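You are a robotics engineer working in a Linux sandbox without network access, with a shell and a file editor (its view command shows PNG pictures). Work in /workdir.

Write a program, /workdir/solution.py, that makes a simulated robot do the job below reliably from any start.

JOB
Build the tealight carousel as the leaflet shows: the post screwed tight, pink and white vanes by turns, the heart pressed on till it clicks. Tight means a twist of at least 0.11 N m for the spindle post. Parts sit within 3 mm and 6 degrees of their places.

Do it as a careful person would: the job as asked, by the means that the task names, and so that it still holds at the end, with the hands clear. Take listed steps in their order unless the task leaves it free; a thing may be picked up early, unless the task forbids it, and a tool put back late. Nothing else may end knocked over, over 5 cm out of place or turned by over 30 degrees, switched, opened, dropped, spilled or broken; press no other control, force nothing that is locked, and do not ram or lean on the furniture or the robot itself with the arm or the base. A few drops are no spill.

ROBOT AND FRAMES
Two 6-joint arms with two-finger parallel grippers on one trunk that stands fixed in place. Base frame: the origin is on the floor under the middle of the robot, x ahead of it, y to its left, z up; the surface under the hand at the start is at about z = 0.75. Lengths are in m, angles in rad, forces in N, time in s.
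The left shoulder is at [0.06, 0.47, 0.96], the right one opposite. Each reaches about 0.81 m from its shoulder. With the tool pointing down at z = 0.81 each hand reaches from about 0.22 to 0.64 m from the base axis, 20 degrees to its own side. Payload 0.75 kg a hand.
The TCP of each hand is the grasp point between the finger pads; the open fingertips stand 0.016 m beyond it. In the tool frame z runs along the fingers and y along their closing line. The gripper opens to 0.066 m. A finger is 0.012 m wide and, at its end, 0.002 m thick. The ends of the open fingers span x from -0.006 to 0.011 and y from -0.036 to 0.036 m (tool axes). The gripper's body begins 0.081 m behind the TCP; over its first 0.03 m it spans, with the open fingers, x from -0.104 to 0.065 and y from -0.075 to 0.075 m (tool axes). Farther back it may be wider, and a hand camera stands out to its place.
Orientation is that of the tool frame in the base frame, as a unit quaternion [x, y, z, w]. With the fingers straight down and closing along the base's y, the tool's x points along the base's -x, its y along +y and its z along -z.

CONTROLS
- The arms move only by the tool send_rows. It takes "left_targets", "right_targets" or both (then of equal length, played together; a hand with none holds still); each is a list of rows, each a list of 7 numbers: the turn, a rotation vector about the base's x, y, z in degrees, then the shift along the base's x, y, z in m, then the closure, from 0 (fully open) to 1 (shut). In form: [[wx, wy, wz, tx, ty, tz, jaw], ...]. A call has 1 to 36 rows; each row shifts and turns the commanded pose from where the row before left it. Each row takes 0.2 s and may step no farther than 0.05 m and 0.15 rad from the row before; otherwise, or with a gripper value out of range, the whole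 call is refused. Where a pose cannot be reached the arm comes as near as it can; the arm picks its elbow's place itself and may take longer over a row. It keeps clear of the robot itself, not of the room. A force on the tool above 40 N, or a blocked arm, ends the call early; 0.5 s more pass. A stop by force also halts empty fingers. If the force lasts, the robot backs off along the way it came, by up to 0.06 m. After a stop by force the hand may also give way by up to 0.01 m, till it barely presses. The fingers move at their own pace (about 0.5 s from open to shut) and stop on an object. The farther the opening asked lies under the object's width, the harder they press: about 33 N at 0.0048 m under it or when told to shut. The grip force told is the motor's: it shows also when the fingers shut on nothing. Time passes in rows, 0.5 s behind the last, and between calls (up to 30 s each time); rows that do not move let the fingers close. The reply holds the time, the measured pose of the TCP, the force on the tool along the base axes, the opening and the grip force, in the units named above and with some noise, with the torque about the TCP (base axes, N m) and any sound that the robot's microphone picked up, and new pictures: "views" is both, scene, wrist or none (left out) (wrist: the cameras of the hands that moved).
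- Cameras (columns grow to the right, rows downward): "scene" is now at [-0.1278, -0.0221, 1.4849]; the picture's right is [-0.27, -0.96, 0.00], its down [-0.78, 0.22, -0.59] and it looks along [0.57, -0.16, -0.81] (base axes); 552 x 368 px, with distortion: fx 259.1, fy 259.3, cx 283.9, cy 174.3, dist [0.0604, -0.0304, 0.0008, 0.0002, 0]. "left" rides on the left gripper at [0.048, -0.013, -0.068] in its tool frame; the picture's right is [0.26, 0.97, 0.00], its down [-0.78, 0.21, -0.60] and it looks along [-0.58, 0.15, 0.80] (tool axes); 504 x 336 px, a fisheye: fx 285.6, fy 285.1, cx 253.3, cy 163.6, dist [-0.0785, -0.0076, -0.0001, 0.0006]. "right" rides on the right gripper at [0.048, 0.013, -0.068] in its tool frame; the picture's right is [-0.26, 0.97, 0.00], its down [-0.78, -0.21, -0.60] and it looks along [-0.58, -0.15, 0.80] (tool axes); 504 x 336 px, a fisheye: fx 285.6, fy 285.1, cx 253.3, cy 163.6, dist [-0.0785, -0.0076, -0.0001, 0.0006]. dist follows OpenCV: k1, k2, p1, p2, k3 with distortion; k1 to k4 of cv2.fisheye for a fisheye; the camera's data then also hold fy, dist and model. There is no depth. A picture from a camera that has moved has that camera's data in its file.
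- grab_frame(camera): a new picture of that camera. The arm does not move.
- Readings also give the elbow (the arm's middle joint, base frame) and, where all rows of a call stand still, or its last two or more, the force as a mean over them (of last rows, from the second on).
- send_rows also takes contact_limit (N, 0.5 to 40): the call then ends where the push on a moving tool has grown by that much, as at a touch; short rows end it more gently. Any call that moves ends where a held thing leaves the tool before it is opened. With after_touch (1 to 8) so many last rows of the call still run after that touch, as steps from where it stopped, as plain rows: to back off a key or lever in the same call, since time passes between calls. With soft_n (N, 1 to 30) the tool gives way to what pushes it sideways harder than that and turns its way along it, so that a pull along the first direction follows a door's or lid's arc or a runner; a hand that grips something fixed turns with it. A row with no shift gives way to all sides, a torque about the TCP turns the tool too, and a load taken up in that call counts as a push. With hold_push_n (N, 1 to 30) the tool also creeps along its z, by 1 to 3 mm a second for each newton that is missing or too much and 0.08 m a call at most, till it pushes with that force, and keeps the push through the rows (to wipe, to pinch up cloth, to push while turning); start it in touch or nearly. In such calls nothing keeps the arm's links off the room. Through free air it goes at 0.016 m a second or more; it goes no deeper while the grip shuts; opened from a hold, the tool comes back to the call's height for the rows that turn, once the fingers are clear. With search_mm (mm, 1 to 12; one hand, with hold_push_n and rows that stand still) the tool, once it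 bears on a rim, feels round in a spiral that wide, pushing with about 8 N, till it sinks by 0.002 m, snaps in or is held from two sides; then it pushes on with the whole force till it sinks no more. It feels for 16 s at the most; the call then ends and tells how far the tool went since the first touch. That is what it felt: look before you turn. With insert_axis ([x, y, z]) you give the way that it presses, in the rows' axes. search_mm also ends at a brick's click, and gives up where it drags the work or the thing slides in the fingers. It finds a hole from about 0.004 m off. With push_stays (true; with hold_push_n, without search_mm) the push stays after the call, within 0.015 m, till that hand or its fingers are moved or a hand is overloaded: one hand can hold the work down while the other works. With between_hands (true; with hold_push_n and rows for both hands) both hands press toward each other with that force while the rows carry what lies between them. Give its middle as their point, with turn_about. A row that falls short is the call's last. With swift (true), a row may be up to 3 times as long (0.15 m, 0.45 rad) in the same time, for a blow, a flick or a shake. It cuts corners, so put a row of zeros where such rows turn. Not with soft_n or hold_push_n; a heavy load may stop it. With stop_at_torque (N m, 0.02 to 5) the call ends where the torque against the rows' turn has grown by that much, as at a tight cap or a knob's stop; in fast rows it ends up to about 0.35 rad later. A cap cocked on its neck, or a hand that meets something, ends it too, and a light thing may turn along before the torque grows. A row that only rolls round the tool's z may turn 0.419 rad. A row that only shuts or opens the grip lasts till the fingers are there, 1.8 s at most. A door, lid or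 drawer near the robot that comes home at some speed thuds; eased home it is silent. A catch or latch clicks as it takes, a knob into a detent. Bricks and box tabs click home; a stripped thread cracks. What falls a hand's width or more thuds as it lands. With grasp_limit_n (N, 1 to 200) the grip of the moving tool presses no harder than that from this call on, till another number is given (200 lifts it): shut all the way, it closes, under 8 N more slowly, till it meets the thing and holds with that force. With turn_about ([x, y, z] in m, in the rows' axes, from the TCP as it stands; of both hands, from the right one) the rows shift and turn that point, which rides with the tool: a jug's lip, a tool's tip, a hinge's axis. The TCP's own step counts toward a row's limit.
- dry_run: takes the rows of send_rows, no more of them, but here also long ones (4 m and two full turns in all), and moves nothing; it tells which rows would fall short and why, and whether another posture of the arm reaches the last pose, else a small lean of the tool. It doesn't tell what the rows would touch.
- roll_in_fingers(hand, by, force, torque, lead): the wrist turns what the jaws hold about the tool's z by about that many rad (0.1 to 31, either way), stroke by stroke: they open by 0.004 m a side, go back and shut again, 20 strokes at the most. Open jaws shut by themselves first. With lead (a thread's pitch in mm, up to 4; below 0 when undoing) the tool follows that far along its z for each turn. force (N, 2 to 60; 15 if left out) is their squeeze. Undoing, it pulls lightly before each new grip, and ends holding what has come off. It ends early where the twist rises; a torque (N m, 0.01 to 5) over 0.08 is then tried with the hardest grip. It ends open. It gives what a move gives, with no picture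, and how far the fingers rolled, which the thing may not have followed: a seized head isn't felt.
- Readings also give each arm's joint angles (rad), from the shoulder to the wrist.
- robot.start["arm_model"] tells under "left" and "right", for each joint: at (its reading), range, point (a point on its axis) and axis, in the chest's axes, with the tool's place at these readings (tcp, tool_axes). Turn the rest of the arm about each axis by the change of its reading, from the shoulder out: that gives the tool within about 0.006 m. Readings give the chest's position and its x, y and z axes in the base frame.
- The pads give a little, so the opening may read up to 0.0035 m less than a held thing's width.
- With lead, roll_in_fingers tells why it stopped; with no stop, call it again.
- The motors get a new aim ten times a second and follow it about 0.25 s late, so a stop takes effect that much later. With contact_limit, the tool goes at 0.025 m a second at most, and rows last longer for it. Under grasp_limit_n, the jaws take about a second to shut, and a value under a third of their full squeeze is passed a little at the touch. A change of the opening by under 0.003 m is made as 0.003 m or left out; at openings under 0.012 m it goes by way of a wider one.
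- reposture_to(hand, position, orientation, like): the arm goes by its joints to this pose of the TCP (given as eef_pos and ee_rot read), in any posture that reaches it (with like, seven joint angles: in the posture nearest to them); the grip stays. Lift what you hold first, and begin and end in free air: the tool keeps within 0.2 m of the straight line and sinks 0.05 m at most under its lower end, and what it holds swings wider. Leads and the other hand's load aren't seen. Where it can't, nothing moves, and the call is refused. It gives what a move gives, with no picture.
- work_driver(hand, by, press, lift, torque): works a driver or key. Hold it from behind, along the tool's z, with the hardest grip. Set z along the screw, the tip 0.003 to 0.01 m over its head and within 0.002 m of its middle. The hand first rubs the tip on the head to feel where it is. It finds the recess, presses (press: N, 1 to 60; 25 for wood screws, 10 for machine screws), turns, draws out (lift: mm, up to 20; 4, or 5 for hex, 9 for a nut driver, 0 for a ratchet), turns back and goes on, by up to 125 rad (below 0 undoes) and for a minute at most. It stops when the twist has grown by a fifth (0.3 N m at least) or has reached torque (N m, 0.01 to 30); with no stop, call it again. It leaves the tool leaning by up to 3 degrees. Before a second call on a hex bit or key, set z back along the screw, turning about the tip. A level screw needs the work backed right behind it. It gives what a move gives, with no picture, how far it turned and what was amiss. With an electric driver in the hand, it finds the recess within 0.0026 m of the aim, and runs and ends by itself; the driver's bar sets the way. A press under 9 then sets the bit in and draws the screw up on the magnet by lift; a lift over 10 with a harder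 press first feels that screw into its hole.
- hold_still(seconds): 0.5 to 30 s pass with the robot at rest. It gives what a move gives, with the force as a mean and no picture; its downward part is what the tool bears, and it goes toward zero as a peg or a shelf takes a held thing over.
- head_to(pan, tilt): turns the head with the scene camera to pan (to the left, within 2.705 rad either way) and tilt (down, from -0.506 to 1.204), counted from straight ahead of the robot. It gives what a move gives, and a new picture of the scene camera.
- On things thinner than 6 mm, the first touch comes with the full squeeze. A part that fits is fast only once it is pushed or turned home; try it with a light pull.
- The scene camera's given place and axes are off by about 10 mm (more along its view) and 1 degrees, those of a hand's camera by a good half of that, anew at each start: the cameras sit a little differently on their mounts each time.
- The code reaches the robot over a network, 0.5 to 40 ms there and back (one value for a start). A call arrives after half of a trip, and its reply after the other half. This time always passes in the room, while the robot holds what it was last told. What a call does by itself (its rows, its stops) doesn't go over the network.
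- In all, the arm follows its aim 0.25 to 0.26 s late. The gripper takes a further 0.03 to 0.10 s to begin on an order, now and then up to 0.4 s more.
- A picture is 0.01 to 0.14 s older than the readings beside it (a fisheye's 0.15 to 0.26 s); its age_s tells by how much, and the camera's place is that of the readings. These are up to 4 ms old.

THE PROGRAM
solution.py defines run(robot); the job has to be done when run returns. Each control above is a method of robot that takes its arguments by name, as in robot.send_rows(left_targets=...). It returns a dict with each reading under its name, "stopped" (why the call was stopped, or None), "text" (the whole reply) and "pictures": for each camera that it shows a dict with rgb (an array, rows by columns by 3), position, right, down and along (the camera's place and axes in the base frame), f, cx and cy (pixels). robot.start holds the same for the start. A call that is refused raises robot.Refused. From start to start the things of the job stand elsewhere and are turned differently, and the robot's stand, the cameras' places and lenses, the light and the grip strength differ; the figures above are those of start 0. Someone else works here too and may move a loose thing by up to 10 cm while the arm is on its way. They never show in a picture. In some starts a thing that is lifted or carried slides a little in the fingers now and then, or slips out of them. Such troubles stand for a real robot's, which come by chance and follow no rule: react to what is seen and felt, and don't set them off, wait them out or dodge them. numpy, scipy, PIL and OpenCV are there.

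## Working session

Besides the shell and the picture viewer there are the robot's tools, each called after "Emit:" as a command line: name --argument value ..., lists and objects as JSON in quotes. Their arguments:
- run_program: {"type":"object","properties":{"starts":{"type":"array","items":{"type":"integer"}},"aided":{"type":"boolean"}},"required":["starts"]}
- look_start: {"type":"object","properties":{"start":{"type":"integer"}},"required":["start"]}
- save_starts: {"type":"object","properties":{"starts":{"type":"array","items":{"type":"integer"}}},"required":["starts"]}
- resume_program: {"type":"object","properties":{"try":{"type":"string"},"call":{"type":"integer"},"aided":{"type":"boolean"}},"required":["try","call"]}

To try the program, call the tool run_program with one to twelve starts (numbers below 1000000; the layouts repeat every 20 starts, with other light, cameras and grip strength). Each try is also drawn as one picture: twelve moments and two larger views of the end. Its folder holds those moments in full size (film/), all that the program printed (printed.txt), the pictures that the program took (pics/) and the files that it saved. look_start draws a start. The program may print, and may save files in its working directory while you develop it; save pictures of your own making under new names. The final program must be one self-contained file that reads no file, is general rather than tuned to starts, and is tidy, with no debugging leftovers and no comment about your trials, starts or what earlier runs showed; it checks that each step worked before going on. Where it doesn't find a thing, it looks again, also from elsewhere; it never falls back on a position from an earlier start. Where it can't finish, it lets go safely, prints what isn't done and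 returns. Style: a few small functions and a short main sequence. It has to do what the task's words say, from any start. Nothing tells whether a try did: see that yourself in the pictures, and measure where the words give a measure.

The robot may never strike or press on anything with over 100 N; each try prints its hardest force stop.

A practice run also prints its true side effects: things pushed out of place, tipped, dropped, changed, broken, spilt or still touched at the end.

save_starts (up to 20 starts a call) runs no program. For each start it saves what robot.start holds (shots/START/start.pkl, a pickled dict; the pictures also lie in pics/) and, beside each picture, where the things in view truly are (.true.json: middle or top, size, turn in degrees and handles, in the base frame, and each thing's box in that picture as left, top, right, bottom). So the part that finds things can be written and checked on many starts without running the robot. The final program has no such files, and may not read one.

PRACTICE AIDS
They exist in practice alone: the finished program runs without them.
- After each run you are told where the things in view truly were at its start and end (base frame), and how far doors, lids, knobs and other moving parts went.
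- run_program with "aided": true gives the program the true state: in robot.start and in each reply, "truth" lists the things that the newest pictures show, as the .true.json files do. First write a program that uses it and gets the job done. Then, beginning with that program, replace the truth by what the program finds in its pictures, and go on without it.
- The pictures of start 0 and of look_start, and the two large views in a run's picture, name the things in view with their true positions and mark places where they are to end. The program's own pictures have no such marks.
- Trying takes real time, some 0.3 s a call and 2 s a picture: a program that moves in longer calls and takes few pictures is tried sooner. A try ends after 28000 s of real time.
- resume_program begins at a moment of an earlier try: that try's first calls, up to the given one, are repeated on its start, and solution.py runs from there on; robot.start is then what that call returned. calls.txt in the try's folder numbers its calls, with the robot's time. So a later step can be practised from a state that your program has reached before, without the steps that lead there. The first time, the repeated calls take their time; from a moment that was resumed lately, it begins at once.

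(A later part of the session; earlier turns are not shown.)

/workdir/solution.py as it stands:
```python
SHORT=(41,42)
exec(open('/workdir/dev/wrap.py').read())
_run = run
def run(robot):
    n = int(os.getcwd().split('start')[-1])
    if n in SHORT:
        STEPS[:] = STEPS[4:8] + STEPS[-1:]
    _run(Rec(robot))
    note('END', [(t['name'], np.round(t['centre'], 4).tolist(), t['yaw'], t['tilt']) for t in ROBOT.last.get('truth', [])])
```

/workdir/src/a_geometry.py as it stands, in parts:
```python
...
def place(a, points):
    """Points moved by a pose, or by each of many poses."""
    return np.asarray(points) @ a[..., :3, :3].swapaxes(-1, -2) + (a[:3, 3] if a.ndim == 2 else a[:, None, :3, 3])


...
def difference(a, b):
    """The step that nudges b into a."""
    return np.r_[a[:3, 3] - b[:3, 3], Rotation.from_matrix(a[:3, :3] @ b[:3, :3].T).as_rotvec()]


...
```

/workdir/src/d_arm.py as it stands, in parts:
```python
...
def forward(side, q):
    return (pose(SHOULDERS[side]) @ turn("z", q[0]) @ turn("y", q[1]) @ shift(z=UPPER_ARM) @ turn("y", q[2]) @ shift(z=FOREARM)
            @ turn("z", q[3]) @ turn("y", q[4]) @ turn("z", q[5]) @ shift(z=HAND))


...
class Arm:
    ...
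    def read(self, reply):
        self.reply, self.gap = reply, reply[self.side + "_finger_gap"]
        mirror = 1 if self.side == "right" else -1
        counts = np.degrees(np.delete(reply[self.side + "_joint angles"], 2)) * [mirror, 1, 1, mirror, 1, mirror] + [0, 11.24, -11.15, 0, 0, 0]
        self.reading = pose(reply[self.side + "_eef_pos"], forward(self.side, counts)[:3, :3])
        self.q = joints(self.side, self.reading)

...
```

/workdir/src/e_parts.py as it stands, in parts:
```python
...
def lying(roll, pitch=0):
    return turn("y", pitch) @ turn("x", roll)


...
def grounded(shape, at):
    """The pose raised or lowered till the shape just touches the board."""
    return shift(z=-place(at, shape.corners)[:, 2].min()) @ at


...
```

```bash
cd /workdir && awk -F'[][ ]' '$2>=444 && $2<=655' runs/033_start45/log.txt | grep -a -v "  trim\|stock" | sed 's/Traceback.*//; s/ sd \[.*//' | cut -c1-190 | sed 's/^\[\([0-9]*\) [0-9]*s [0-9]*r\]/\1/' | head -130
```

```text
444    fit 100 hub sup 0.94 n 428 [-0.42  0.04 -0.09] [-0.6 -0.6  0. ]
444    fit 101 pink vane sup 0.84 n 211 [-0.13  0.81  0.46] [-0.8 -2.4  0.6]
444   miss [-0.13  0.81  0.46 -0.81 -2.45  0.64]
444 DONE pink vane [21.56 -0.58 18.48] [([0.444, 0.069, 0.895], 145.0, 4), ([0.456, 0.267, 0.78], 0.0, 2), ([0.375, -0.263, 0.77], -112.0, 75)] [([0.491, 0.036, 0.775], -90.0, 
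444 CHECKPOINT pink vane
444 STEP a pink vane in the hub
444 plan pink vane left False 16 gap 0.0206 roll 0 [-69.57 232.48  20.35] 0 [-17.24 284.82  12.95] 31
448    fit 102 pink vane sup 0.97 n 153 [-0.21 -0.48  0.68] [-0.7  0.2  0.4]
451    fit 103 pink vane sup 0.98 n 146 [ 0.16  0.52 -0.21] [ 0.8  0.1 -0.5]
451    fit 104 pink vane sup 0.97 n 292 [-0.11 -0.05 -0.04] [-0.  -0.3  0.1]
456 gripped pink vane left 0.009 0.0096 23.0 [ 0.59 -0.07  0.25 -1.56 -2.02 -3.53]
458    fit 105 pink vane sup 1.00 n 47 [-0.23  0.04  0.45] [-0.2 -0.4 -0.1]
460    fit 106 pink vane sup 1.00 n 47 [ 0.05  0.14 -0.02] [-0.2 -0.1  0.1]
462   laying [ 0.96  1.19  0.93  0.28 -2.79  1.93] [-3.9  1.1  0.9]
468    fit 107 pink vane sup 0.05 n 287 [ 54.53  38.09 -13.27] [  3.6  21.3 105.2]
468 CHECKPOINT laid
468 plan pink vane left False 19 gap 0.0206 roll -25 [ 38.25 324.1    0.61] 42 [  7.07 288.4   12.95] 31
471    fit 108 pink vane sup 0.16 n 164 [3.5  0.31 2.81] [-0.7 13.2 -6.8]
471 TROUBLE the pink vane is not where it should be 
471 CHECKPOINT trouble
510    fit 109 plinth sup 0.74 n 5815 [ 0.33 -0.21  0.05] [ 0.   0.  -0.2]
510    fit 110 hub sup 0.82 n 1599 [-0.98  0.19  0.32] [0.7 0.6 0.3]
510 STEP a pink vane in the hub
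510 plan pink vane left False 22 gap 0.0166 roll 0 [ 10.74 277.57  14.29] 169 [-43.58 332.71  12.97] 145
514    fit 111 pink vane sup 0.92 n 182 [ 0.11 -0.4  -0.44] [ 0.5 -0.4  0.1]
517    fit 112 pink vane sup 0.97 n 179 [-0.29  0.48  0.21] [-0.4  0.3 -0.3]
517    fit 113 pink vane sup 0.94 n 361 [ 0.09 -0.14  0.1 ] [0.2 0.1 0. ]
522 gripped pink vane left 0.009 0.0096 23.1 [ 1.18  0.15 -0.5   0.76  2.83  1.09]
524    fit 114 pink vane sup 0.94 n 78 [0.22 0.86 0.4 ] [-0.4 -0.3 -0.2]
526    fit 115 pink vane sup 0.92 n 80 [0.02 0.15 0.32] [0.  0.1 0.1]
528   laying [-0.16  0.8   3.05  0.15  2.01  0.14] [-3.2  0.   1.1]
534    fit 116 pink vane sup 0.95 n 369 [-2.44 -7.05 -2.1 ] [23.1 -8.3  2.4]
534 CHECKPOINT laid
534 plan pink vane left False 22 gap 0.0166 roll 0 [-46.18 326.45  13.92] 169 [-43.58 332.71  12.97] 145
537    fit 117 pink vane sup 0.97 n 183 [ 0.1  -0.69  0.35] [-1.3  0.3  0.3]
540    fit 118 pink vane sup 0.95 n 185 [-0.    0.66  0.1 ] [ 1.6 -0.2 -0.5]
540    fit 119 pink vane sup 0.98 n 362 [ 0.03 -0.12 -0.56] [-0.6 -0.2  0.2]
544 gripped pink vane left 0.009 0.0096 23.2 [ 0.57 -0.33 -0.37 -1.93 -1.61  2.58]
546    fit 120 pink vane sup 0.94 n 80 [-0.09  0.07  0.53] [ 0.1  0.4 -0. ]
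548    fit 121 pink vane sup 0.95 n 80 [0.02 0.17 0.4 ] [ 0.   0.3 -0.1]
550   laying [ 0.67  0.02  3.43  1.13 -2.38 -4.54] [ 1.6 -0.2 -1. ]
556    fit 122 pink vane sup 0.95 n 372 [ 1.75  3.13 -3.57] [-12.3   4.5  -0.8]
556 CHECKPOINT laid
556 plan pink vane left False 54 gap 0.0236 roll -25 [-41.16 335.85  12.83] 131 [-43.03 334.23  13.74] 43
559    fit 123 pink vane sup 0.95 n 166 [-0.61  0.22 -0.57] [-0.9  0.2  0.3]
562    fit 124 pink vane sup 0.94 n 187 [ 0.57 -0.38  0.53] [-0.   0.2 -0.2]
562    fit 125 pink vane sup 0.93 n 354 [-0.03  0.    0.  ] [-0.1 -0.   0.1]
566 gripped pink vane left 0.0147 0.0126 23.0 [ 0.1  -0.03  0.53 -2.54  2.09 -0.21]
568    fit 126 pink vane sup 0.83 n 124 [-0.66 -0.99  2.68] [23.8 -8.8 -0.1]
570    fit 127 pink vane sup 0.87 n 124 [0.16 0.29 0.13] [ 0.3 -0.4 -0.4]
572   laying [ 1.08  0.53 32.44  1.59 -5.08 -3.74] [ 1.4 -0.3 -0.7]
578    fit 128 pink vane sup 0.96 n 344 [ -0.82   8.74 -38.75] [-109.3   43.8  -11. ]
578 CHECKPOINT laid
578 plan pink vane left False 30 gap 0.0236 roll 0 [-42.77 343.49   7.43] -74 [-45.36 317.83  13.74] -50
581    fit 129 pink vane sup 0.98 n 164 [0.51 0.12 0.75] [-0.4 -0.   0.3]
584    fit 130 pink vane sup 0.97 n 191 [-0.6  -0.41 -0.26] [ 0.5 -0.  -0.5]
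584    fit 131 pink vane sup 0.96 n 355 [ 0.19  0.04 -0.26] [0.1 0.2 0.1]
588 gripped pink vane left 0.012 0.0126 23.2 [-0.08  0.83 -0.61  3.63  3.15 -3.19]
590    fit 132 pink vane sup 0.97 n 125 [-0.12 -0.22  0.44] [-0.2  0.2  0.2]
592    fit 133 pink vane sup 0.92 n 125 [ 0.02 -0.11  0.04] [-0.2  0.   0.1]
595   laying [  0.29   0.26   0.41   5.17 -12.45   8.46] [-0.4  0.3  1.3]
601    fit 134 pink vane sup 0.83 n 349 [ 0.68 -1.39 -0.66] [11.5  1.  -2.2]
601 CHECKPOINT laid
601 plan pink vane left True 4 gap 0.0206 roll 0 [-44.4  316.7   13.49] -38 [  1.83  21.86 137.49] 0
608 spun left 59.9997 -64.6936 69.9997 -155.2857
610    fit 135 hub sup 0.84 n 231 [ 0.36 -0.49 -0.17] [ 0.8 -0.2  0.4]
610 spun to -160.8887 [([0.49, 0.036, 0.887], 19.0, 1)]
610 CHECKPOINT spun
613    fit 136 pink vane sup 0.96 n 162 [-0.94 -0.8   0.92] [-0.5  0.1  0.7]
616    fit 137 pink vane sup 1.00 n 150 [ 0.91  1.4  -0.76] [-0.   0.1 -0.5]
616    fit 138 pink vane sup 0.98 n 313 [ 0.   -0.33 -0.5 ] [-0.  -0.4  0.2]
620 gripped pink vane left 0.009 0.0096 23.0 [ 0.03  0.36 -0.36  0.59  3.21 -3.23]
622    fit 139 pink vane sup 0.90 n 41 [-0.08  0.19  0.28] [-0.1 -0.2  0.2]
626    fit 140 hub sup 0.94 n 376 [-0.19  0.63 -0.06] [ 0.  -0.2  0.1]
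626    fit 141 pink vane sup 0.86 n 123 [-0.11  0.1  -0.39] [ 0.   0.1 -0.2]
626   miss [ 1.04 -1.67  4.29  0.03  0.17 -0.29]
630    fit 142 hub sup 0.95 n 383 [ 0.03 -0.28 -0.17] [0.  0.2 0.1]
630    fit 143 pink vane sup 0.91 n 107 [-0.12 -0.06 -0.25] [ 0.1  0.1 -0.4]
630   miss [-0.38  0.49  0.05  0.35  0.46 -0.35]
631 CHECKPOINT aligned
632     lower [1.4  0.23 2.06] [14.1 -8.2  3.7]
633     lower [ 0.17  0.71 -0.6 ] [ 0.9 -0.9 -0.7]
634     lower [2.6  0.31 7.82] [0.  1.6 4.3]
635     lower [2.5  0.39 7.7 ] [1.2 0.1 3.9]
636     lower [2.51 0.39 7.6 ] [ 1.6 -0.3  5.8]
637    fit 144 hub sup 0.92 n 385 [ 0.4  -0.04  0.22] [-2.5  1.7 -5. ]
637    fit 145 pink vane sup 0.88 n 105 [-0.09  0.05 -0.13] [ 0.2  0.3 -0.3]
637   miss [-0.39  0.13  8.39  2.03 -1.89  4.77]
639    fit 146 hub sup 0.94 n 396 [-0.38  0.3  -0.13] [ 1.4 -2.4  0.7]
639    fit 147 pink vane sup 0.84 n 128 [0.15 0.08 0.2 ] [-0.1  0.3  0.4]
639   miss [ 1.22 -0.11  3.96  0.58  0.82  4.47]
643    fit 148 hub sup 0.95 n 393 [ 0.22 -0.06  0.18] [-0.   0.1  0.1]
643    fit 149 pink vane sup 0.82 n 124 [-0.1  -0.01  0.13] [0.  0.1 0. ]
643   miss [-0.01  0.43  0.56  0.11  0.52  0.05]
643 CHECKPOINT aligned
644     lower [ 2.9  -0.9   3.14] [ 4.2 -0.9  3.8]
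645     lower [ 3.38 -1.34  2.97] [12.7 -7.   6.9]
646     lower [ 3.34 -1.3   2.99] [ 5.3 -4.   5.1]
648 STOPPED stopped in row 3 (left hand): it sank and bears again, or is held from two sides; the commanded pose is now the measured one
648     feel ['the left tool went since the first touch: [-0.0027, 0.0015, -0.0108]', 'stopped in row 3 (left hand): it sank and bears again, or is held from two sides; the com
649    fit 150 hub sup 0.93 n 378 [-0.   -0.15 -0.01] [-1.6  0.6 -3.8]
649    fit 151 pink vane sup 0.83 n 99 [-0.13  0.    0.14] [-0.1  0.5 -0.3]
649   miss [-0.45  0.22  3.26  0.73 -0.52  4.43]
651    fit 152 hub sup 0.12 n 401 [0.57 0.12 0.59] [-1.3 -2.4  4.8]
653    fit 153 hub sup 0.12 n 377 [ 0.81 -1.78  0.27] [0.3 0.1 4.4]
655    fit 154 hub sup 0.11 n 400 [0.62 0.46 0.76] [ 0.2 -2.4  4.5]
655 TROUBLE the pink vane or the hub is not where it should be 
655 CHECKPOINT trouble
```

```bash
cd /workdir; cat > dev/lg.sh <<'EOF'
#!/bin/bash
# lg.sh run from to [pattern]
awk -F'[][ ]' -v a=$2 -v b=$3 '$2>=a && $2<=b' /workdir/runs/$1/log.txt | grep -a "${4:-.}" | grep -a -v "${5:-  trim\|stock\|CHECKPOINT}" | sed 's/Traceback.*//; s/ sd \[.*//; s/  */ /g' | cut -c1-${W:-170} | sed 's/^\[\([0-9]*\) [0-9]*s [0-9]*r\]/\1/'
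EOF
chmod +x dev/lg.sh; dev/lg.sh 033_start44 433 1560 "lower\|miss\|feel\|spun\|TROUBLE\|DONE" | cut -c1-130
```

```text
433 miss [0.29 0.17 0.68 0.03 0.06 0.58]
433 DONE hub [ 0.16 0.29 98.38] [([0.491, 0.085, 0.887], -100.0, 0)] [([0.49, 0.085, 0.775], -90.0, 0)]
481 miss [-2.66 -0.96 3.72 -0.1 -0.03 -0.43]
490 miss [-0.02 0.53 0.43 -0.4 0. -0.78]
495 lower [-0.2 -0.38 2.31] [6.9 7.1 0.4]
496 lower [ 0.02 -0.46 1.23] [5.5 5.2 2.1]
497 lower [-0.13 -0.36 -4.89] [4.2 3.7 0.8]
498 lower [ 1.11 -0.91 -0.16] [6.9 5.8 3.1]
499 miss [ 0. -0.42 0.84 -1.04 0.34 -3.72]
502 miss [-0.3 -0.6 0.64 2.36 -0.07 -0.12]
502 DONE pink vane [-10.99 -18.62 18.66] [([0.482, 0.028, 0.895], -98.0, 4), ([0.459, 0.323, 0.775], 164.0, 28), ([0.375, -0.248, 
509 spun right 89.9936 51.7273 50.6475 62.4931
511 spun to 58.3839 [([0.491, 0.085, 0.887], -62.0, 1)]
511 TROUBLE no vane is in reach to turn the rotor by 
568 miss [-1.44 -1.31 1.19 0.12 -1.61 0.18]
570 miss [-0.08 0.33 1.49 0.18 -1.7 0.12]
574 lower [ 1.82 -1.78 4.14] [ 3.9 -4. 2.2]
575 lower [ 1.48 -0.9 3.03] [ 5.4 -5.5 4.5]
576 lower [ 1.62 -1.04 2.97] [ 2.1 -3.6 5.7]
577 miss [ 2.79 -1.81 14.4 -0.31 -0.51 1.23]
579 miss [ 2.39 -2.7 5.83 -1.16 -1.69 3.84]
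591 miss [ 0.13 -0.99 0.47 -0.53 -0.3 0.94]
593 lower [ 1.21 -1.26 3.79] [ 2. -2.8 2.7]
594 lower [ 1.08 -1.21 3.48] [ 1.8 -2.3 4.3]
595 lower [ 1.11 -1.43 3.4 ] [ 2.1 -3. 4.4]
597 feel ['the left tool went since the first touch: [-0.0008, 0.0022, -0.0135]', 'stopped in row 3 (left hand): it sank and bears
598 miss [-0.25 -0.2 0.36 0.69 0.15 4.53]
601 miss [-0.46 -0.27 0.45 -0.04 -1.28 2.09]
601 DONE pink vane [-11. 18.37 18.46] [([0.51, 0.031, 0.895], -70.0, 4), ([0.434, 0.093, 0.896], 173.0, 2), ([0.375, -0.248, 0.766
609 spun left -180.0 22.282 122.6275 -62.43
611 spun to -56.4451 [([0.49, 0.085, 0.887], -176.0, 1)]
618 spun right -73.3573 33.4459 31.0961 -77.5412
620 spun to -73.7171 [([0.49, 0.085, 0.887], 166.0, 1)]
628 spun left -56.0854 16.1747 66.0854 -129.8025
630 spun to -126.7808 [([0.491, 0.085, 0.887], 113.0, 1)]
649 miss [-1.83 -0.59 4.73 -0.08 0.24 -0.22]
660 miss [-0.12 -0.12 0.49 0.59 0.69 0.78]
661 lower [-0.79 -1.24 -6.91] [ 1.4 1.3 -2.5]
662 lower [ 0.03 -0.13 0.06] [3.8 4.3 2.2]
663 miss [-0.14 -0.3 0.49 0.18 -0.02 0.37]
666 miss [-0.29 -0.72 0.58 2.6 -0.91 0.13]
666 DONE pink vane [21.73 0.2 18.6 ] [([0.468, 0.137, 0.897], 113.0, 2), ([0.547, 0.077, 0.896], -7.0, 3), ([0.456, 0.039, 0.895],
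697 spun left 30.0045 -97.6163 40.0045 -97.4372
699 spun to -103.3058 [([0.49, 0.085, 0.887], 137.0, 1)]
715 miss [-0.92 -0.3 6.25 0.6 -0.11 0.04]
723 lower [0.88 0.31 1.93] [ 2.5 -1.8 0.1]
724 lower [0.85 0.11 2.03] [-1.1 0.8 -0.5]
725 lower [1.06 0.03 1.43] [ 7.2 -3.5 0.7]
726 miss [ 0.12 -0.25 12.05 0.19 -2.26 1.66]
728 miss [ 2.58 -1.19 5.28 0.45 -2.17 0.91]
732 miss [ 1.78 -0.52 0.41 0.38 -0.38 -1.99]
742 miss [ 1.7 -0.34 -0.55 0.01 0.67 -4. ]
747 miss [-1.31 -0.26 0.97 0.35 -1.33 0.92]
751 lower [ 2.04 -0.49 3.73] [-0.8 2. 0.9]
752 lower [ 2.8 -0.99 3.34] [-0.1 0.2 2.8]
753 lower [ 2.91 -0.88 3.24] [-2.8 3.1 1.5]
755 feel ['the left tool went since the first touch: [-0.0009, 0.0, -0.0129]', 'stopped in row 3 (left hand): it sank and bears ag
756 miss [ 0.04 0.06 0.42 0.33 -1.43 4.7 ]
759 miss [-0.45 0.14 0.06 0.45 -0.03 3.13]
759 DONE white vane [-21.05 -0.47 18.05] [([0.499, 0.142, 0.896], 83.0, 2), ([0.456, -0.147, 0.78], 0.0, 2), ([0.574, 0.337, 0.77]
792 spun left 30.0103 -71.0911 40.0103 -70.9719
794 spun to -76.4699 [([0.49, 0.085, 0.887], 164.0, 1)]
798 TROUBLE the white vane is not where it should be 
904 TROUBLE the right arm was stopped in row 5 (right hand): the force on the tool passed its limit at 43 N (the readings are from
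995 TROUBLE the white vane is not where it should be 
1067 spun left 89.9895 -102.432 99.9895 14.4106
1069 spun to 11.3544 [([0.49, 0.085, 0.887], -109.0, 1)]
1085 miss [-0.52 -1.14 2.67 0.56 0.3 -0.06]
1091 lower [0.19 0.48 0.04] [11.1 -6.5 1.2]
1092 lower [0.85 0.12 0.1 ] [11. -6.5 2.6]
1093 miss [-0.5 -0.06 0.45 2. -0.68 2.56]
1096 miss [-0.21 0.48 0.49 -1.41 -0.6 0. ]
1096 DONE white vane [10.36 18.68 18.5 ] [([0.434, 0.077, 0.896], -171.0, 3), ([0.376, -0.258, 0.771], 27.0, 170), ([0.511, 0.139,
1242 TROUBLE the white vane is not where it should be 
1381 TROUBLE the white vane is not where it should be 
1461 TROUBLE the right arm was stopped in row 10 (right hand): the held thing left the tool; the commanded pose is now the measure
1507 spun right -80.008 97.8968 90.008 -71.9742
1509 spun to -67.6655 [([0.491, 0.086, 0.887], 173.0, 1)]
1526 miss [-1.14 -0.75 4.25 0.81 -0.41 0.92]
1536 lower [1.09 1.46 3.04] [ 2.2 3.3 -0.3]
1537 lower [1.09 1.46 3.04] [5.6 7. 1.4]
1538 lower [1.09 1.46 3.04] [5.2 6.8 1.8]
1539 miss [ 1.36 2.23 13.81 1.4 -1.13 1.39]
1541 miss [ 1.3 3.51 10.15 1.76 -1.82 0.6 ]
1545 miss [-0.18 -0.38 0.22 0.64 -0.17 0.45]
1546 lower [-0.53 -0.28 -2.68] [11.3 14.4 0.4]
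1547 lower [-0.36 0.2 0.13] [ 1. 0.7 -1.6]
1548 miss [-0.22 0.63 0.11 -0.02 -0.08 -0.07]
1551 miss [-0.42 -0.13 -0.05 2.47 -1.4 0.15]
1551 DONE white vane [ 10.46 -18.63 17.95] [([0.468, 0.138, 0.896], 113.0, 3), ([0.456, 0.04, 0.896], -127.0, 3), ([0.547, 0.078, 
```

```bash
cd /workdir && ls runs/03[012]*/ | grep -v "ck_" | tr '\n' ' '; ls runs/005_start0 | tr '\n' ' '; cat runs/032_start3/solution.py | head -50; dev/lg.sh 033_start44 566 597 . "stock" | cut -c1-110
```

```text
runs/030_start0/: pics  runs/031_start3/: calls.txt film film.png log.txt pics printed.txt solution.py  runs/032_start3/: D.pkl calls.txt film film.png log.txt pics printed.txt solution.py calls.txt film film.png log.pkl log.txt pics printed.txt solution.py exec(open('/workdir/dev/wrap.py').read())
import traceback
def run(robot):
  try:
    cell=Cell(Rec(robot)); D=[]
    def rec(arm,tag): r=arm.reply; s=arm.side; D.append((tag,s,arm.q,joints(s,arm.command),r[s+'_ft_force'],r.get(s+'_mean force'),r[s+'_wrist_torque']))
    for side,az,tilt,roll in (('right',50,35,0),('right',5,45,0),('left',-90,40,0),('left',-40,20,60)):
        arm=cell.arms[side]; cell.park(cell.other(arm)); arm.grip(0)
        tool=pose([-0.13,0.0,0.03])@aim(az,tilt,roll)@pose(-TIP)
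        cell.travel(arm,shift(z=.05)@tool); rec(arm,'free'); arm.line(tool); rec(arm,'free')
        for k in range(8):
            arm.slide(RANDOM.normal(0,.002,3)); rec(arm,'slide')
            q=arm.q; arm.send([forward(side,q-sag(q)+RANDOM.choice([-1,1],6)*arm.play(q))]*4); rec(arm,'edge')
            arm.line(tool); rec(arm,'free')
        for k in range(30):
            z=place(arm.pose,TIP)[2]; arm.slide(-.004*UP,free=False)
            if k>1 and z-place(arm.pose,TIP)[2]<.001: break
        q=arm.q
        for n in (0,3,6,10,15,20,25,30,35):
            arm.press(q,TIP,n); rec(arm,'press'); note('press',n,place(arm.pose,TIP)*1000,arm.reply.get(side+'_mean force'))
        arm.line(shift(z=.05)@arm.pose)
    pickle.dump(D,open('D.pkl','wb'))
  except Exception: log(traceback.format_exc()); print(traceback.format_exc()[-100:]); pickle.dump(D,open('D.pkl','wb'))
568 fit 104 hub sup 0.89 n 258 [ 0.37 0.22 -0.15] [-0.3 -0.2 -0.3]
568 fit 105 pink vane sup 0.78 n 198 [ 0.46 0.1 -0.51] [-0.1 -2.1 0.2]
568 miss [-1.44 -1.31 1.19 0.12 -1.61 0.18]
568 trim [ 1.44 1.31 -1.19] [ 5.2 -5.9 0.2]
569 trim [-0.1 -0.31 -1.02] [ 2.5 -4.7 -0.8]
570 fit 106 hub sup 0.90 n 270 [ 0.01 0.05 -0.07] [ 0. -0.1 0.1]
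570 fit 107 pink vane sup 0.79 n 201 [-0.11 -0.04 0.25] [ 0.1 -0.1 -0.1]
570 miss [-0.08 0.33 1.49 0.18 -1.7 0.12]
570 trim [ 0.08 -0.33 -1.49] [ 3.2 -4.6 -0.1]
571 trim [ 0.52 -0.68 0.62] [-0.5 0.1 -1.3]
572 trim [-0.63 0.58 -1.33] [ 2.2 -3.2 -0.2]
573 trim [-0.17 -0.27 -0.4 ] [-0.7 -0.4 -2.3]
573 CHECKPOINT aligned
574 lower [ 1.82 -1.78 4.14] [ 3.9 -4. 2.2]
575 lower [ 1.48 -0.9 3.03] [ 5.4 -5.5 4.5]
576 lower [ 1.62 -1.04 2.97] [ 2.1 -3.6 5.7]
577 fit 108 hub sup 0.87 n 261 [-0.17 0.25 -0.23] [-0.2 -2.2 -1.3]
577 fit 109 pink vane sup 0.76 n 202 [ 0.25 0.03 -0.14] [ 0.1 -0.1 0. ]
577 miss [ 2.79 -1.81 14.4 -0.31 -0.51 1.23]
579 fit 110 hub sup 0.92 n 278 [ 0.2 -0.21 0.07] [ 0.9 1.2 -2.5]
579 fit 111 pink vane sup 0.74 n 199 [-0.09 -0.04 0.18] [ 0.1 -0.2 0. ]
579 miss [ 2.39 -2.7 5.83 -1.16 -1.69 3.84]
580 trim [-0.57 -1.05 -3.89] [-5. 6.6 -1.6]
581 trim [-1.84 0.65 -3.99] [-1.1 1.3 2.3]
582 trim [-0.04 -0.31 1.28] [ 0.7 -1.1 1.8]
583 trim [ 0.79 -0.73 3.27] [-0.7 0.3 0.3]
584 trim [-0.34 0.55 2.79] [ 5.7 -7.9 1.9]
585 trim [ 0.45 -0.01 3.05] [ 4.4 -5.1 -0.5]
586 trim [-0.39 0.66 -1.26] [ 1.6 -2.6 -0.3]
587 trim [-0.2 0.67 -0.77] [ 8.9 -9.5 0.4]
588 trim [ 1.44 -1.21 -0.11] [-2.7 4.2 -2.2]
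589 trim [ 1.1 -0.38 -0.43] [-4.3 6.7 -2.1]
591 fit 112 hub sup 0.91 n 273 [-0.32 -0.11 -0.01] [ 0.3 0.3 -1. ]
591 fit 113 pink vane sup 0.78 n 202 [-0.09 0.08 -0.11] [0. 0.1 0.1]
591 miss [ 0.13 -0.99 0.47 -0.53 -0.3 0.94]
591 trim [-0.13 0.99 -0.47] [-1. 0.7 0. ]
592 trim [-0.31 0.27 -0.56] [-3.9 4.3 -1.2]
592 CHECKPOINT aligned
593 lower [ 1.21 -1.26 3.79] [ 2. -2.8 2.7]
594 lower [ 1.08 -1.21 3.48] [ 1.8 -2.3 4.3]
595 lower [ 1.11 -1.43 3.4 ] [ 2.1 -3. 4.4]
597 STOPPED stopped in row 3 (left hand): it sank and bears again, or is held from two sides; the commanded po
597 feel ['the left tool went since the first touch: [-0.0008, 0.0022, -0.0135]', 'stopped in row 3 (left hand
```

```bash
cd /workdir && cat > dev/t40.py <<'EOF'
exec(open('/workdir/dev/lib.py').read())
D=pickle.load(open('runs/032_start3/D.pkl','rb'))
def eff(side,q,F,T):
    at=forward(side,q); sl=np.array([difference(forward(side,q+a/100),at) for a in np.eye(6)])*100
    return -np.degrees(sl@np.r_[F,T])
R={}
for i,(tag,s,q,c,F,M,T) in enumerate(D):
    e=eff(s,q,M if M is not None else F,T)*SOFTNESS; sl=c+sag(q)-q
    R.setdefault((tag,M is not None),[]).append(e-sl)
    if i<26: print(tag,M is not None,sl.round(2),e.round(2))
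for k,v in R.items(): print(k,len(v),np.mean(v,0).round(2),np.std(v,0).round(2))
EOF
OMP_NUM_THREADS=1 python dev/t40.py
```

```text
free False [-0.01  0.   -0.01  0.02 -0.01 -0.02] [-0.05 -0.19 -0.35  0.08 -0.53  0.14]
free False [-0.14 -0.01  0.5  -0.02 -0.01  0.03] [-0.16 -0.25 -0.1  -0.08 -0.1  -0.01]
slide False [ 0.11  0.25  0.21  0.07  0.03 -0.13] [-0.11  0.02  0.1  -0.03  0.21  0.  ]
edge True [ 0.29 -0.85  0.53 -0.25 -0.39  0.29] [ 0.04 -0.39  0.23  0.08  0.6   0.04]
free False [ 0.06  0.02  0.01 -0.07  0.    0.07] [ 0.09 -0.07  0.05 -0.    0.14 -0.03]
slide False [ 0.07 -0.08  0.07  0.18 -0.09 -0.22] [ 0.   -0.12 -0.14 -0.04 -0.19 -0.03]
edge True [-0.24 -0.81  0.51 -0.29 -0.31  0.28] [ 0.02 -0.29  0.21  0.05  0.45  0.03]
free False [-0.01  0.04  0.    0.06 -0.02 -1.09] [-0.07 -0.31 -0.41 -0.09 -0.5  -0.01]
slide False [ 0.19 -0.29 -0.13 -0.48 -0.01 -0.03] [ 0.06 -0.35 -0.08 -0.01 -0.12 -0.02]
edge True [-0.23 -0.77 -0.28  0.06  0.13 -0.22] [ 0.09 -0.61 -0.4  -0.01 -0.42  0.01]
free False [-0.05 -0.02  0.   -0.01 -0.02  0.  ] [ 0.04 -0.33 -0.31 -0.03 -0.36 -0.01]
slide False [-0.19  0.1   0.05 -0.02  0.08  0.06] [0.1  0.02 0.22 0.06 0.38 0.01]
edge True [ 0.16 -0.65 -0.47  1.05  0.47 -0.93] [ 0.08 -0.55 -0.09 -0.02 -0.03 -0.03]
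free False [-0.02 -0.    0.    0.02 -0.01 -0.02] [ 0.01 -0.18 -0.13  0.01 -0.15  0.02]
slide False [ 0.12 -0.57 -0.2  -0.04 -0.1   0.01] [ 0.02 -0.48 -0.2   0.01 -0.23  0.02]
edge True [-0.24 -0.68 -0.4   0.25  0.27 -0.3 ] [-0.03 -0.59 -0.23 -0.05 -0.17  0.  ]
free False [-0.01  0.    0.   -0.03 -0.01  0.03] [-0.09 -0.19 -0.05 -0.08  0.06 -0.03]
slide False [ 0.14 -0.63 -0.22  0.02 -0.14 -0.04] [-0.02 -0.65 -0.37 -0.05 -0.43  0.01]
edge True [ 0.22 -0.82 -0.33  1.11  0.33 -1.06] [ 0.12 -0.55 -0.13  0.08 -0.08  0.06]
free False [-0.    0.05  0.01 -0.   -0.01 -0.02] [-0.08  0.04 -0.13 -0.03 -0.13  0.02]
slide False [-0.2   0.17  0.04  0.17  0.03 -0.17] [ 0.14  0.05 -0.02  0.06 -0.03  0.02]
edge True [-0.22  0.62 -0.48 -0.1   0.05 -0.14] [-0.07  0.14 -0.39 -0.07 -0.73 -0.  ]
free False [-0.    0.    0.01  0.04  0.01 -0.01] [ 0.   -0.03  0.37  0.02  0.6  -0.02]
slide False [-0.16  0.18  0.06 -0.15  0.02 -0.03] [-0.07 -0.09 -0.21 -0.06 -0.25 -0.  ]
edge True [-0.27 -0.77 -0.35 -1.01  0.11  0.38] [-0.09 -0.64 -0.36 -0.11 -0.28 -0.04]
free False [-0.01  0.   -0.    0.1  -0.01 -1.72] [ 0.05 -0.11 -0.11 -0.01 -0.11 -0.  ]
('free', False) 40 [-0.01 -0.12 -0.05 -0.03  0.02  0.05] [0.09 0.17 0.31 0.17 0.53 0.33]
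('slide', False) 32 [-0.02 -0.1  -0.02 -0.04  0.05  0.02] [0.15 0.13 0.19 0.16 0.37 0.09]
('edge', True) 32 [ 0.01 -0.1  -0.07 -0.02  0.02  0.02] [0.2  0.44 0.31 0.42 0.73 0.38]
('press', True) 36 [-0.01 -0.27 -0.23  0.33 -0.08  0.04] [0.11 0.16 0.24 0.84 0.4  0.4 ]
```

```bash
cd /workdir && W=150 dev/lg.sh 033_start44 759 998 | grep -v "fit .* sup 0.[89][0-9].*\[ *-\?0\.[0-9]* *-\?0\.[0-9]* *-\?0\.[0-9]* *\]"
```

```text
759 fit 159 white vane sup 0.67 n 131 [-0.45 0.14 0.06] [ 0.5 -0. 3.1]
759 miss [-0.45 0.14 0.06 0.45 -0.03 3.13]
759 DONE white vane [-21.05 -0.47 18.05] [([0.499, 0.142, 0.896], 83.0, 2), ([0.456, -0.147, 0.78], 0.0, 2), ([0.574, 0.337, 0.77], -75.
759 STEP a white vane in the hub
759 plan white vane right False 16 gap 0.0206 roll 0 [ -69.75 -232.11 21.12] 0 [-158.16 -342.29 12.95] 31
766 fit 161 white vane sup 1.00 n 153 [-0.33 0.57 -0.06] [1.6 0.8 0.3]
773 gripped white vane right 0.0089 0.0096 33.4 [ 0.8 0.05 0.47 -2.12 -0.05 -1.77]
775 fit 163 white vane sup 1.00 n 51 [-0.07 0.02 0.48] [ 0.1 -0.7 -0. ]
779 laying [-0.09 1.17 1.47 1.18 -1.63 5.33] [ 0.8 1. -0.6]
785 fit 165 white vane sup 0.04 n 318 [ 58.37 -24.73 25.55] [-14.4 11.8 77.5]
785 plan white vane right True 3 gap 0.0206 roll -12 [ -99.88 -365.85 39.96] 39 [-13.15 -15.42 137.92] 0
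792 spun left 30.0103 -71.0911 40.0103 -70.9719
794 spun to -76.4699 [([0.49, 0.085, 0.887], 164.0, 1)]
798 fit 167 white vane sup 0.01 n 185 [1.98 1.22 1.22] [ 2.9 -0.6 -4.2]
798 TROUBLE the white vane is not where it should be 
838 fit 168 plinth sup 0.78 n 5542 [ 0.14 -0.15 0.15] [-0. 0. -0.1]
838 STEP a white vane in the hub
838 plan white vane right False 22 gap 0.0166 roll 0 [-142. -363.86 13.58] 169 [ -43.89 -331.85 12.97] 145
849 gripped white vane right 0.0089 0.0096 32.9 [ 0.95 -0.2 -0.74 0.15 -5.84 2.9 ]
858 laying [ 0.46 -0.13 1.89 -1.05 -7.03 -5.54] [-1. -0.9 5.1]
864 fit 175 white vane sup 0.89 n 368 [-0.16 2.22 -1.94] [-12.7 -4. -1.4]
864 plan white vane right False 54 gap 0.0236 roll -25 [ -43.59 -329.76 12.92] 131 [-158.83 -341.49 13.74] 43
874 gripped white vane right 0.0144 0.0126 33.5 [ 0.95 0.04 -0.44 -1.68 3.33 -2.54]
876 fit 179 white vane sup 0.92 n 107 [ 0.3 -1.16 2.83] [19.8 7.2 0.3]
878 fit 180 white vane sup 0.44 n 107 [-0.12 0.14 0.08] [0.2 0.2 0.1]
880 laying [ 0.7 1.25 24.79 -1.15 -2.29 -1.24] [ 1.6 1.8 -1.5]
886 fit 181 white vane sup 0.55 n 380 [ 10.17 -12.35 -23.47] [105.8 96.1 -1.9]
886 plan white vane right False 51 gap 0.0128 roll 12 [-147.96 -352.58 15.06] -174 [-158.53 101.46 7.28] -74
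904 STOPPED stopped in row 5 (right hand): the force on the tool passed its limit at 43 N (the readings are from after the stop); the co
904 TROUBLE the right arm was stopped in row 5 (right hand): the force on the tool passed its limit at 43 N (the readings are from after
947 fit 185 plinth sup 0.75 n 6648 [-0.03 0.06 -0.03] [-0. -0. 0.1]
947 STEP a white vane in the hub
947 plan white vane right False 22 gap 0.0166 roll 0 [-148.36 -351.63 13.64] 170 [ -43.89 -331.85 12.97] 145
957 gripped white vane right 0.0089 0.0096 32.8 [-0.75 0.02 -0.49 -2.8 -0.92 -1.59]
963 laying [1.89 0.92 2.92 7.33 0.08 3.37] [3.1 2. 0. ]
969 fit 192 white vane sup 0.89 n 368 [-0.7 2.64 -2.96] [-13.1 -4.7 -0. ]
969 plan white vane right False 54 gap 0.0236 roll -25 [ -42.7 -328.28 12.93] 131 [-158.83 -341.49 13.74] 43
980 gripped white vane right 0.0144 0.0126 33.1 [ 0.56 -0.65 0.73 -0.68 1.62 2.24]
984 fit 197 white vane sup 0.72 n 126 [ 0.28 -0.33 0.15] [-0.5 -0.1 0.2]
986 laying [-0.12 1.64 0.82 2.46 -7.78 -1.97] [-0.3 1. 0.8]
992 fit 198 white vane sup 0.04 n 314 [69.25 -7.26 -4.12] [ -13.3 -160.5 -43.7]
992 plan white vane right False 53 gap 0.0128 roll 12 [ -89.7 -347.11 10.44] -150 [-149.47 -50.08 7.28] -74
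995 fit 199 white vane sup 0.05 n 181 [ 0.16 -2.91 0.49] [ 0.8 -3.4 4.6]
995 TROUBLE the white vane is not where it should be 
```

```bash
cd /workdir && W=150 dev/lg.sh 033_start44 1096 1505 | grep -v "fit .* sup 0.[89][0-9].*\[ *-\?[01]\.[0-9]* *-\?[01]\.[0-9]* *-\?[01]\.[0-9]* *\] \[" | sed 's/white vane/wv/'
```

```text
1096 fit 218 wv sup 0.51 n 219 [-0.21 0.48 0.49] [-1.4 -0.6 0. ]
1096 miss [-0.21 0.48 0.49 -1.41 -0.6 0. ]
1096 DONE wv [10.36 18.68 18.5 ] [([0.434, 0.077, 0.896], -171.0, 3), ([0.376, -0.258, 0.771], 27.0, 170), ([0.511, 0.139, 0.895
1096 STEP a wv in the hub
1096 plan wv right False 22 gap 0.0166 roll 0 [-146.69 -359.87 13.19] 169 [ -43.89 -331.85 12.97] 145
1107 gripped wv right 0.0089 0.0096 33.3 [-0.79 0.5 -0.36 -0.89 1.11 0.4 ]
1114 laying [ 0.03 -0.33 3.04 -6.69 2.63 -0.62] [ 5.6 5.4 -3.2]
1120 fit 224 wv sup 0.93 n 365 [-0.85 3.29 -3.23] [-12.9 -5.1 -0.3]
1120 plan wv right False 54 gap 0.0236 roll -25 [ -44.71 -328.9 12.78] 130 [-158.83 -341.49 13.74] 43
1131 gripped wv right 0.0144 0.0126 32.8 [-0.4 -0.01 -0.02 1.93 1.97 -2.62]
1133 fit 228 wv sup 0.92 n 106 [-0.07 -1.21 3.27] [20.4 8.2 -0.2]
1135 fit 229 wv sup 0.45 n 106 [-0.06 0.04 0.11] [0.1 0.3 0.2]
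1137 laying [ 0.63 0.91 26.41 1.41 1.33 1.74] [-0.2 0.4 -2. ]
1143 fit 230 wv sup 0.87 n 375 [ 12.72 -8.53 -26.12] [92.4 85.8 2.8]
1143 plan wv right False 22 gap 0.0166 roll 0 [-145.49 -349.11 14.03] 169 [ -43.89 -331.85 12.97] 145
1155 gripped wv right 0.0089 0.0096 32.9 [-0.11 0.13 0.4 -2.89 1.48 -2.07]
1161 laying [0.94 0.34 2.19 4.3 2.19 1.92] [ 3.4 2.7 -2.1]
1167 fit 236 wv sup 0.95 n 374 [ 2.35 -5.36 -1.15] [22.4 8.4 1.8]
1167 plan wv right False 22 gap 0.0166 roll 0 [ -40.6 -336.87 14.01] 169 [ -43.89 -331.85 12.97] 145
1180 gripped wv right 0.0089 0.0096 33.2 [-0.34 -1.15 0.38 1.05 0.38 1.89]
1188 laying [ 0.02 -0.57 2.54 0.4 -2.81 2.8 ] [-3.3 -2.7 2.7]
1194 fit 242 wv sup 0.94 n 372 [ 3.37 -7.83 -1.52] [22.4 9.2 4.4]
1194 plan wv right False 22 gap 0.0166 roll 0 [ -40.49 -340.25 13.99] 169 [ -43.89 -331.85 12.97] 145
1205 gripped wv right 0.0089 0.0096 33.3 [ 1.14 0.22 -0.63 0.92 -1.43 4.21]
1211 laying [-0.3 -0.65 2.69 0.49 -0.39 -4.56] [ 3.2 2.3 -1. ]
1217 fit 248 wv sup 0.95 n 365 [-0.76 3.08 -2.74] [-13.5 -4.9 0.8]
1217 plan wv right False 54 gap 0.0236 roll -25 [ -44.96 -329.42 12.92] 130 [-158.83 -341.49 13.74] 43
1227 gripped wv right 0.0144 0.0126 32.8 [ 0.46 -0.43 0.78 1.15 1.9 -1.97]
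1229 fit 252 wv sup 0.89 n 107 [ 0.43 -0.93 3.12] [20. 8.2 -0.2]
1231 fit 253 wv sup 0.44 n 107 [-0.12 0.09 0.07] [0.2 0.2 0.1]
1233 laying [-0.17 0.15 25.93 2.06 5.44 2.14] [ 2.7 4.9 -3.6]
1239 fit 254 wv sup 0.12 n 366 [68.28 -2.61 -8.82] [ 41.5 -159.3 8.7]
1239 plan wv right False 37 gap 0.0236 roll 0 [ -90.72 -343.95 30.85] -124 [-165.36 77.83 13.74] -50
1242 fit 255 wv sup 0.08 n 178 [-4.08 -1.87 -2.49] [-8.4 -9.4 9.4]
1242 TROUBLE the wv is not where it should be 
1282 fit 256 plinth sup 0.76 n 5496 [-0.04 -0.04 -0.08] [ 0. -0. -0.1]
1282 STEP a wv in the hub
1282 plan wv right False 22 gap 0.0166 roll 0 [-133.02 -379.34 13.86] 169 [ -43.89 -331.85 12.97] 145
1295 gripped wv right 0.0089 0.0096 33.5 [ 0.23 0.34 -0.14 0.52 0.44 -0.64]
1297 fit 261 wv sup 0.77 n 84 [-0.5 -0.01 0.27] [-0.1 0.1 -0.4]
1301 laying [-1.52 -0.56 2.17 8.12 -4.97 0.33] [1. 0.7 0.4]
1307 fit 263 wv sup 0.94 n 374 [ 2.5 -6.65 -1.35] [22.1 8.9 2.8]
1307 plan wv right False 22 gap 0.0166 roll 0 [ -42.91 -339.07 13.79] 169 [ -43.89 -331.85 12.97] 145
1319 gripped wv right 0.0089 0.0096 33.4 [ 0.18 0.65 -0.22 -1.45 2.26 6.97]
1325 laying [ 0.03 0.45 3.12 6.89 -2.1 6.51] [-2. -0.1 -0.1]
1331 fit 269 wv sup 0.96 n 372 [ 2.7 -4.78 -2.24] [22.4 8.4 0.7]
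1331 plan wv right False 22 gap 0.0166 roll 0 [ -41.15 -336.18 13.84] 169 [ -43.89 -331.85 12.97] 145
1344 gripped wv right 0.0089 0.0096 32.9 [ 0.31 -0.86 -0.41 0.45 -0.84 3.04]
1350 laying [ 0.5 0.36 3.15 5.25 -8. 0.88] [1.5 1.1 0.3]
1356 fit 275 wv sup 0.94 n 371 [-0.97 3.78 -3.22] [-13.7 -4.5 -0.5]
1356 plan wv right False 54 gap 0.0236 roll -25 [ -44.36 -327.71 12.9 ] 130 [-158.83 -341.49 13.74] 43
1366 gripped wv right 0.012 0.0126 33.7 [-0.01 0.24 0.38 3.09 1.5 -3.97]
1368 fit 279 wv sup 0.78 n 131 [ 0.47 -0.44 2.3 ] [-1.7 -4.8 -0.3]
1370 fit 280 wv sup 0.73 n 122 [ 0.11 -0.27 0.33] [1.5 0.3 0.2]
1372 laying [-0.39 0.53 1.49 1.86 -3.87 -7.77] [-2.3 -4.8 2.5]
1378 fit 281 wv sup 0.10 n 313 [ 65.61 -26.41 41.22] [ 2. 152.1 24.9]
1378 plan wv right False 48 gap 0.0128 roll 12 [ -93.61 -367.37 56.45] -168 [-164.15 -69.6 7.28] -74
1381 fit 282 wv sup 0.08 n 176 [-1.24 2.07 0.89] [-10.4 -10.3 -9.8]
1381 TROUBLE the wv is not where it should be 
1421 fit 283 plinth sup 0.76 n 5347 [0.07 0. 0.05] [-0. 0. 0.1]
1421 STEP a wv in the hub
1421 plan wv right False 22 gap 0.0166 roll 0 [-141.97 -360.98 14. ] 169 [ -43.89 -331.85 12.97] 145
1433 gripped wv right 0.0089 0.0096 33.1 [-1.07 -0.74 0.13 -7.67 10.22 -2.47]
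1440 laying [-0.91 0.96 2.75 -1.8 0.2 -4.13] [ 0.9 1.2 -3.2]
1446 fit 290 wv sup 0.93 n 365 [-0.75 3.82 -3. ] [-13.2 -4.9 -0.9]
1446 plan wv right False 54 gap 0.0236 roll -25 [ -45.55 -327.07 12.72] 130 [-158.83 -341.49 13.74] 43
1460 gripped wv right 0.0144 0.0126 32.9 [ 0.27 -0.4 0.46 1.89 -0.9 -2.27]
1461 STOPPED stopped in row 10 (right hand): the held thing left the tool; the commanded pose is now the measured one
1461 TROUBLE the right arm was stopped in row 10 (right hand): the held thing left the tool; the commanded pose is now the measured one 
1500 fit 294 plinth sup 0.77 n 5576 [ 0.04 -0.01 -0.04] [-0. 0. -0.1]
1500 STEP a wv in the hub
1500 plan wv right True 3 gap 0.0206 roll 0 [ -62.79 -331.54 14.45] -17 [-13.74 -15.28 138.21] 0
```

```bash
cd /workdir
cat > dev/t41.py <<'EOF'
exec(open('/workdir/dev/lib.py').read())
S=VANES['pink']
for com in ([27,0,5.4],[22,0,5.2],[33,0,5.6]):
    c=np.array(com)*MM; out=[]
    for roll in range(-180,180,8):
        hs=[(place(grounded(S,lying(roll,p)),c)[2]*1000,p) for p in np.arange(-30,30,.5)]
        out.append('%d:%.1f(%d)'%(roll,*min(hs)))
    print(com,' '.join(out))
EOF
OMP_NUM_THREADS=1 python dev/t41.py; grep -ah "plan .* vane" runs/029*/log.txt runs/033*/log.txt | sed 's/\[[^]]*\]//g' | awk '{print $4,$5,$6,"roll",$10,$11,"->",$12}' | awk '{print $2,$3,$5,int($6/5)*5,$8}' | sort | uniq -c | sort -k2,2 -k3,3n
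```

```text
[27, 0, 5.4] -180:9.1(-3) -172:10.5(-5) -164:11.8(-6) -156:12.9(-8) -148:13.7(-9) -140:14.2(-10) -132:14.4(-11) -124:14.4(-12) -116:14.2(-12) -108:13.8(-13) -100:13.1(-13) -92:12.2(-13) -84:11.5(-11) -76:11.4(-6) -68:11.7(-3) -60:12.0(1) -52:12.2(4) -44:12.0(8) -36:11.9(12) -28:11.9(14) -20:12.7(13) -12:13.7(11) -4:14.7(9) 4:15.7(7) 12:16.6(5) 20:17.2(3) 28:17.6(1) 36:17.6(-1) 44:17.2(-3) 52:16.7(-5) 60:15.6(-6) 68:14.5(-8) 76:13.6(-11) 84:12.5(-13) 92:11.9(-13) 100:11.6(-10) 108:10.9(-7) 116:10.1(-4) 124:9.4(-2) 132:8.6(0) 140:8.6(0) 148:8.6(0) 156:8.5(0) 164:8.2(0) 172:8.3(-1)
[22, 0, 5.2] -180:9.0(-3) -172:10.3(-5) -164:11.5(-6) -156:12.4(-8) -148:13.0(-9) -140:13.4(-10) -132:13.6(-11) -124:13.5(-12) -116:13.2(-12) -108:12.7(-13) -100:12.0(-13) -92:11.0(-13) -84:10.5(-11) -76:10.8(-6) -68:11.4(-3) -60:12.0(0) -52:12.5(4) -44:12.6(8) -36:12.8(11) -28:12.9(13) -20:13.7(13) -12:14.5(11) -4:15.3(9) 4:16.1(7) 12:16.8(5) 20:17.3(3) 28:17.5(1) 36:17.3(-1) 44:16.8(-3) 52:16.1(-5) 60:14.9(-6) 68:13.7(-8) 76:12.6(-11) 84:11.3(-13) 92:10.8(-13) 100:10.7(-10) 108:10.3(-7) 116:9.8(-5) 124:9.3(-2) 132:8.7(0) 140:8.8(0) 148:8.8(0) 156:8.7(0) 164:8.4(0) 172:8.5(-1)
[33, 0, 5.6] -180:9.3(-3) -172:10.8(-5) -164:12.3(-6) -156:13.5(-8) -148:14.5(-9) -140:15.1(-10) -132:15.5(-11) -124:15.5(-12) -116:15.4(-12) -108:15.1(-13) -100:14.5(-13) -92:13.6(-13) -84:12.8(-11) -76:12.1(-6) -68:12.1(-3) -60:12.0(1) -52:11.8(5) -44:11.3(8) -36:10.8(12) -28:10.6(14) -20:11.6(13) -12:12.7(11) -4:14.0(9) 4:15.2(7) 12:16.3(5) 20:17.1(3) 28:17.6(1) 36:17.8(-1) 44:17.7(-3) 52:17.3(-5) 60:16.4(-6) 68:15.5(-8) 76:14.8(-11) 84:13.9(-13) 92:13.3(-12) 100:12.6(-10) 108:11.6(-7) 116:10.5(-4) 124:9.5(-2) 132:8.5(0) 140:8.1(3) 148:7.8(7) 156:7.7(7) 164:7.8(3) 172:8.2(-1)
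      2 False 16 0 0 31
      1 False 19 -25 40 31
      1 False 22 0 170 145
     11 False 22 0 165 145
      1 False 30 0 -70 -50
      1 False 32 -12 -70 -50
      1 False 32 0 -75 -50
      1 False 34 -12 -70 -50
      1 False 34 0 -70 -38
      1 False 35 0 -70 -38
      2 False 35 0 -70 -50
      1 False 37 0 -120 -50
      1 False 44 0 -75 -50
      1 False 48 12 -165 -74
      1 False 51 12 -170 -74
      1 False 53 12 -150 -74
      7 False 54 -25 130 43
      1 True 1 12 -35 0
      1 True 3 -12 35 0
      1 True 3 0 -15 0
      1 True 3 0 -35 0
      1 True 4 0 -35 -1
      3 True 4 0 -35 0
      1 True 5 0 -35 -1
      3 True 5 0 -35 0
      1 True 7 0 -25 0
      1 True 7 0 -35 0
```

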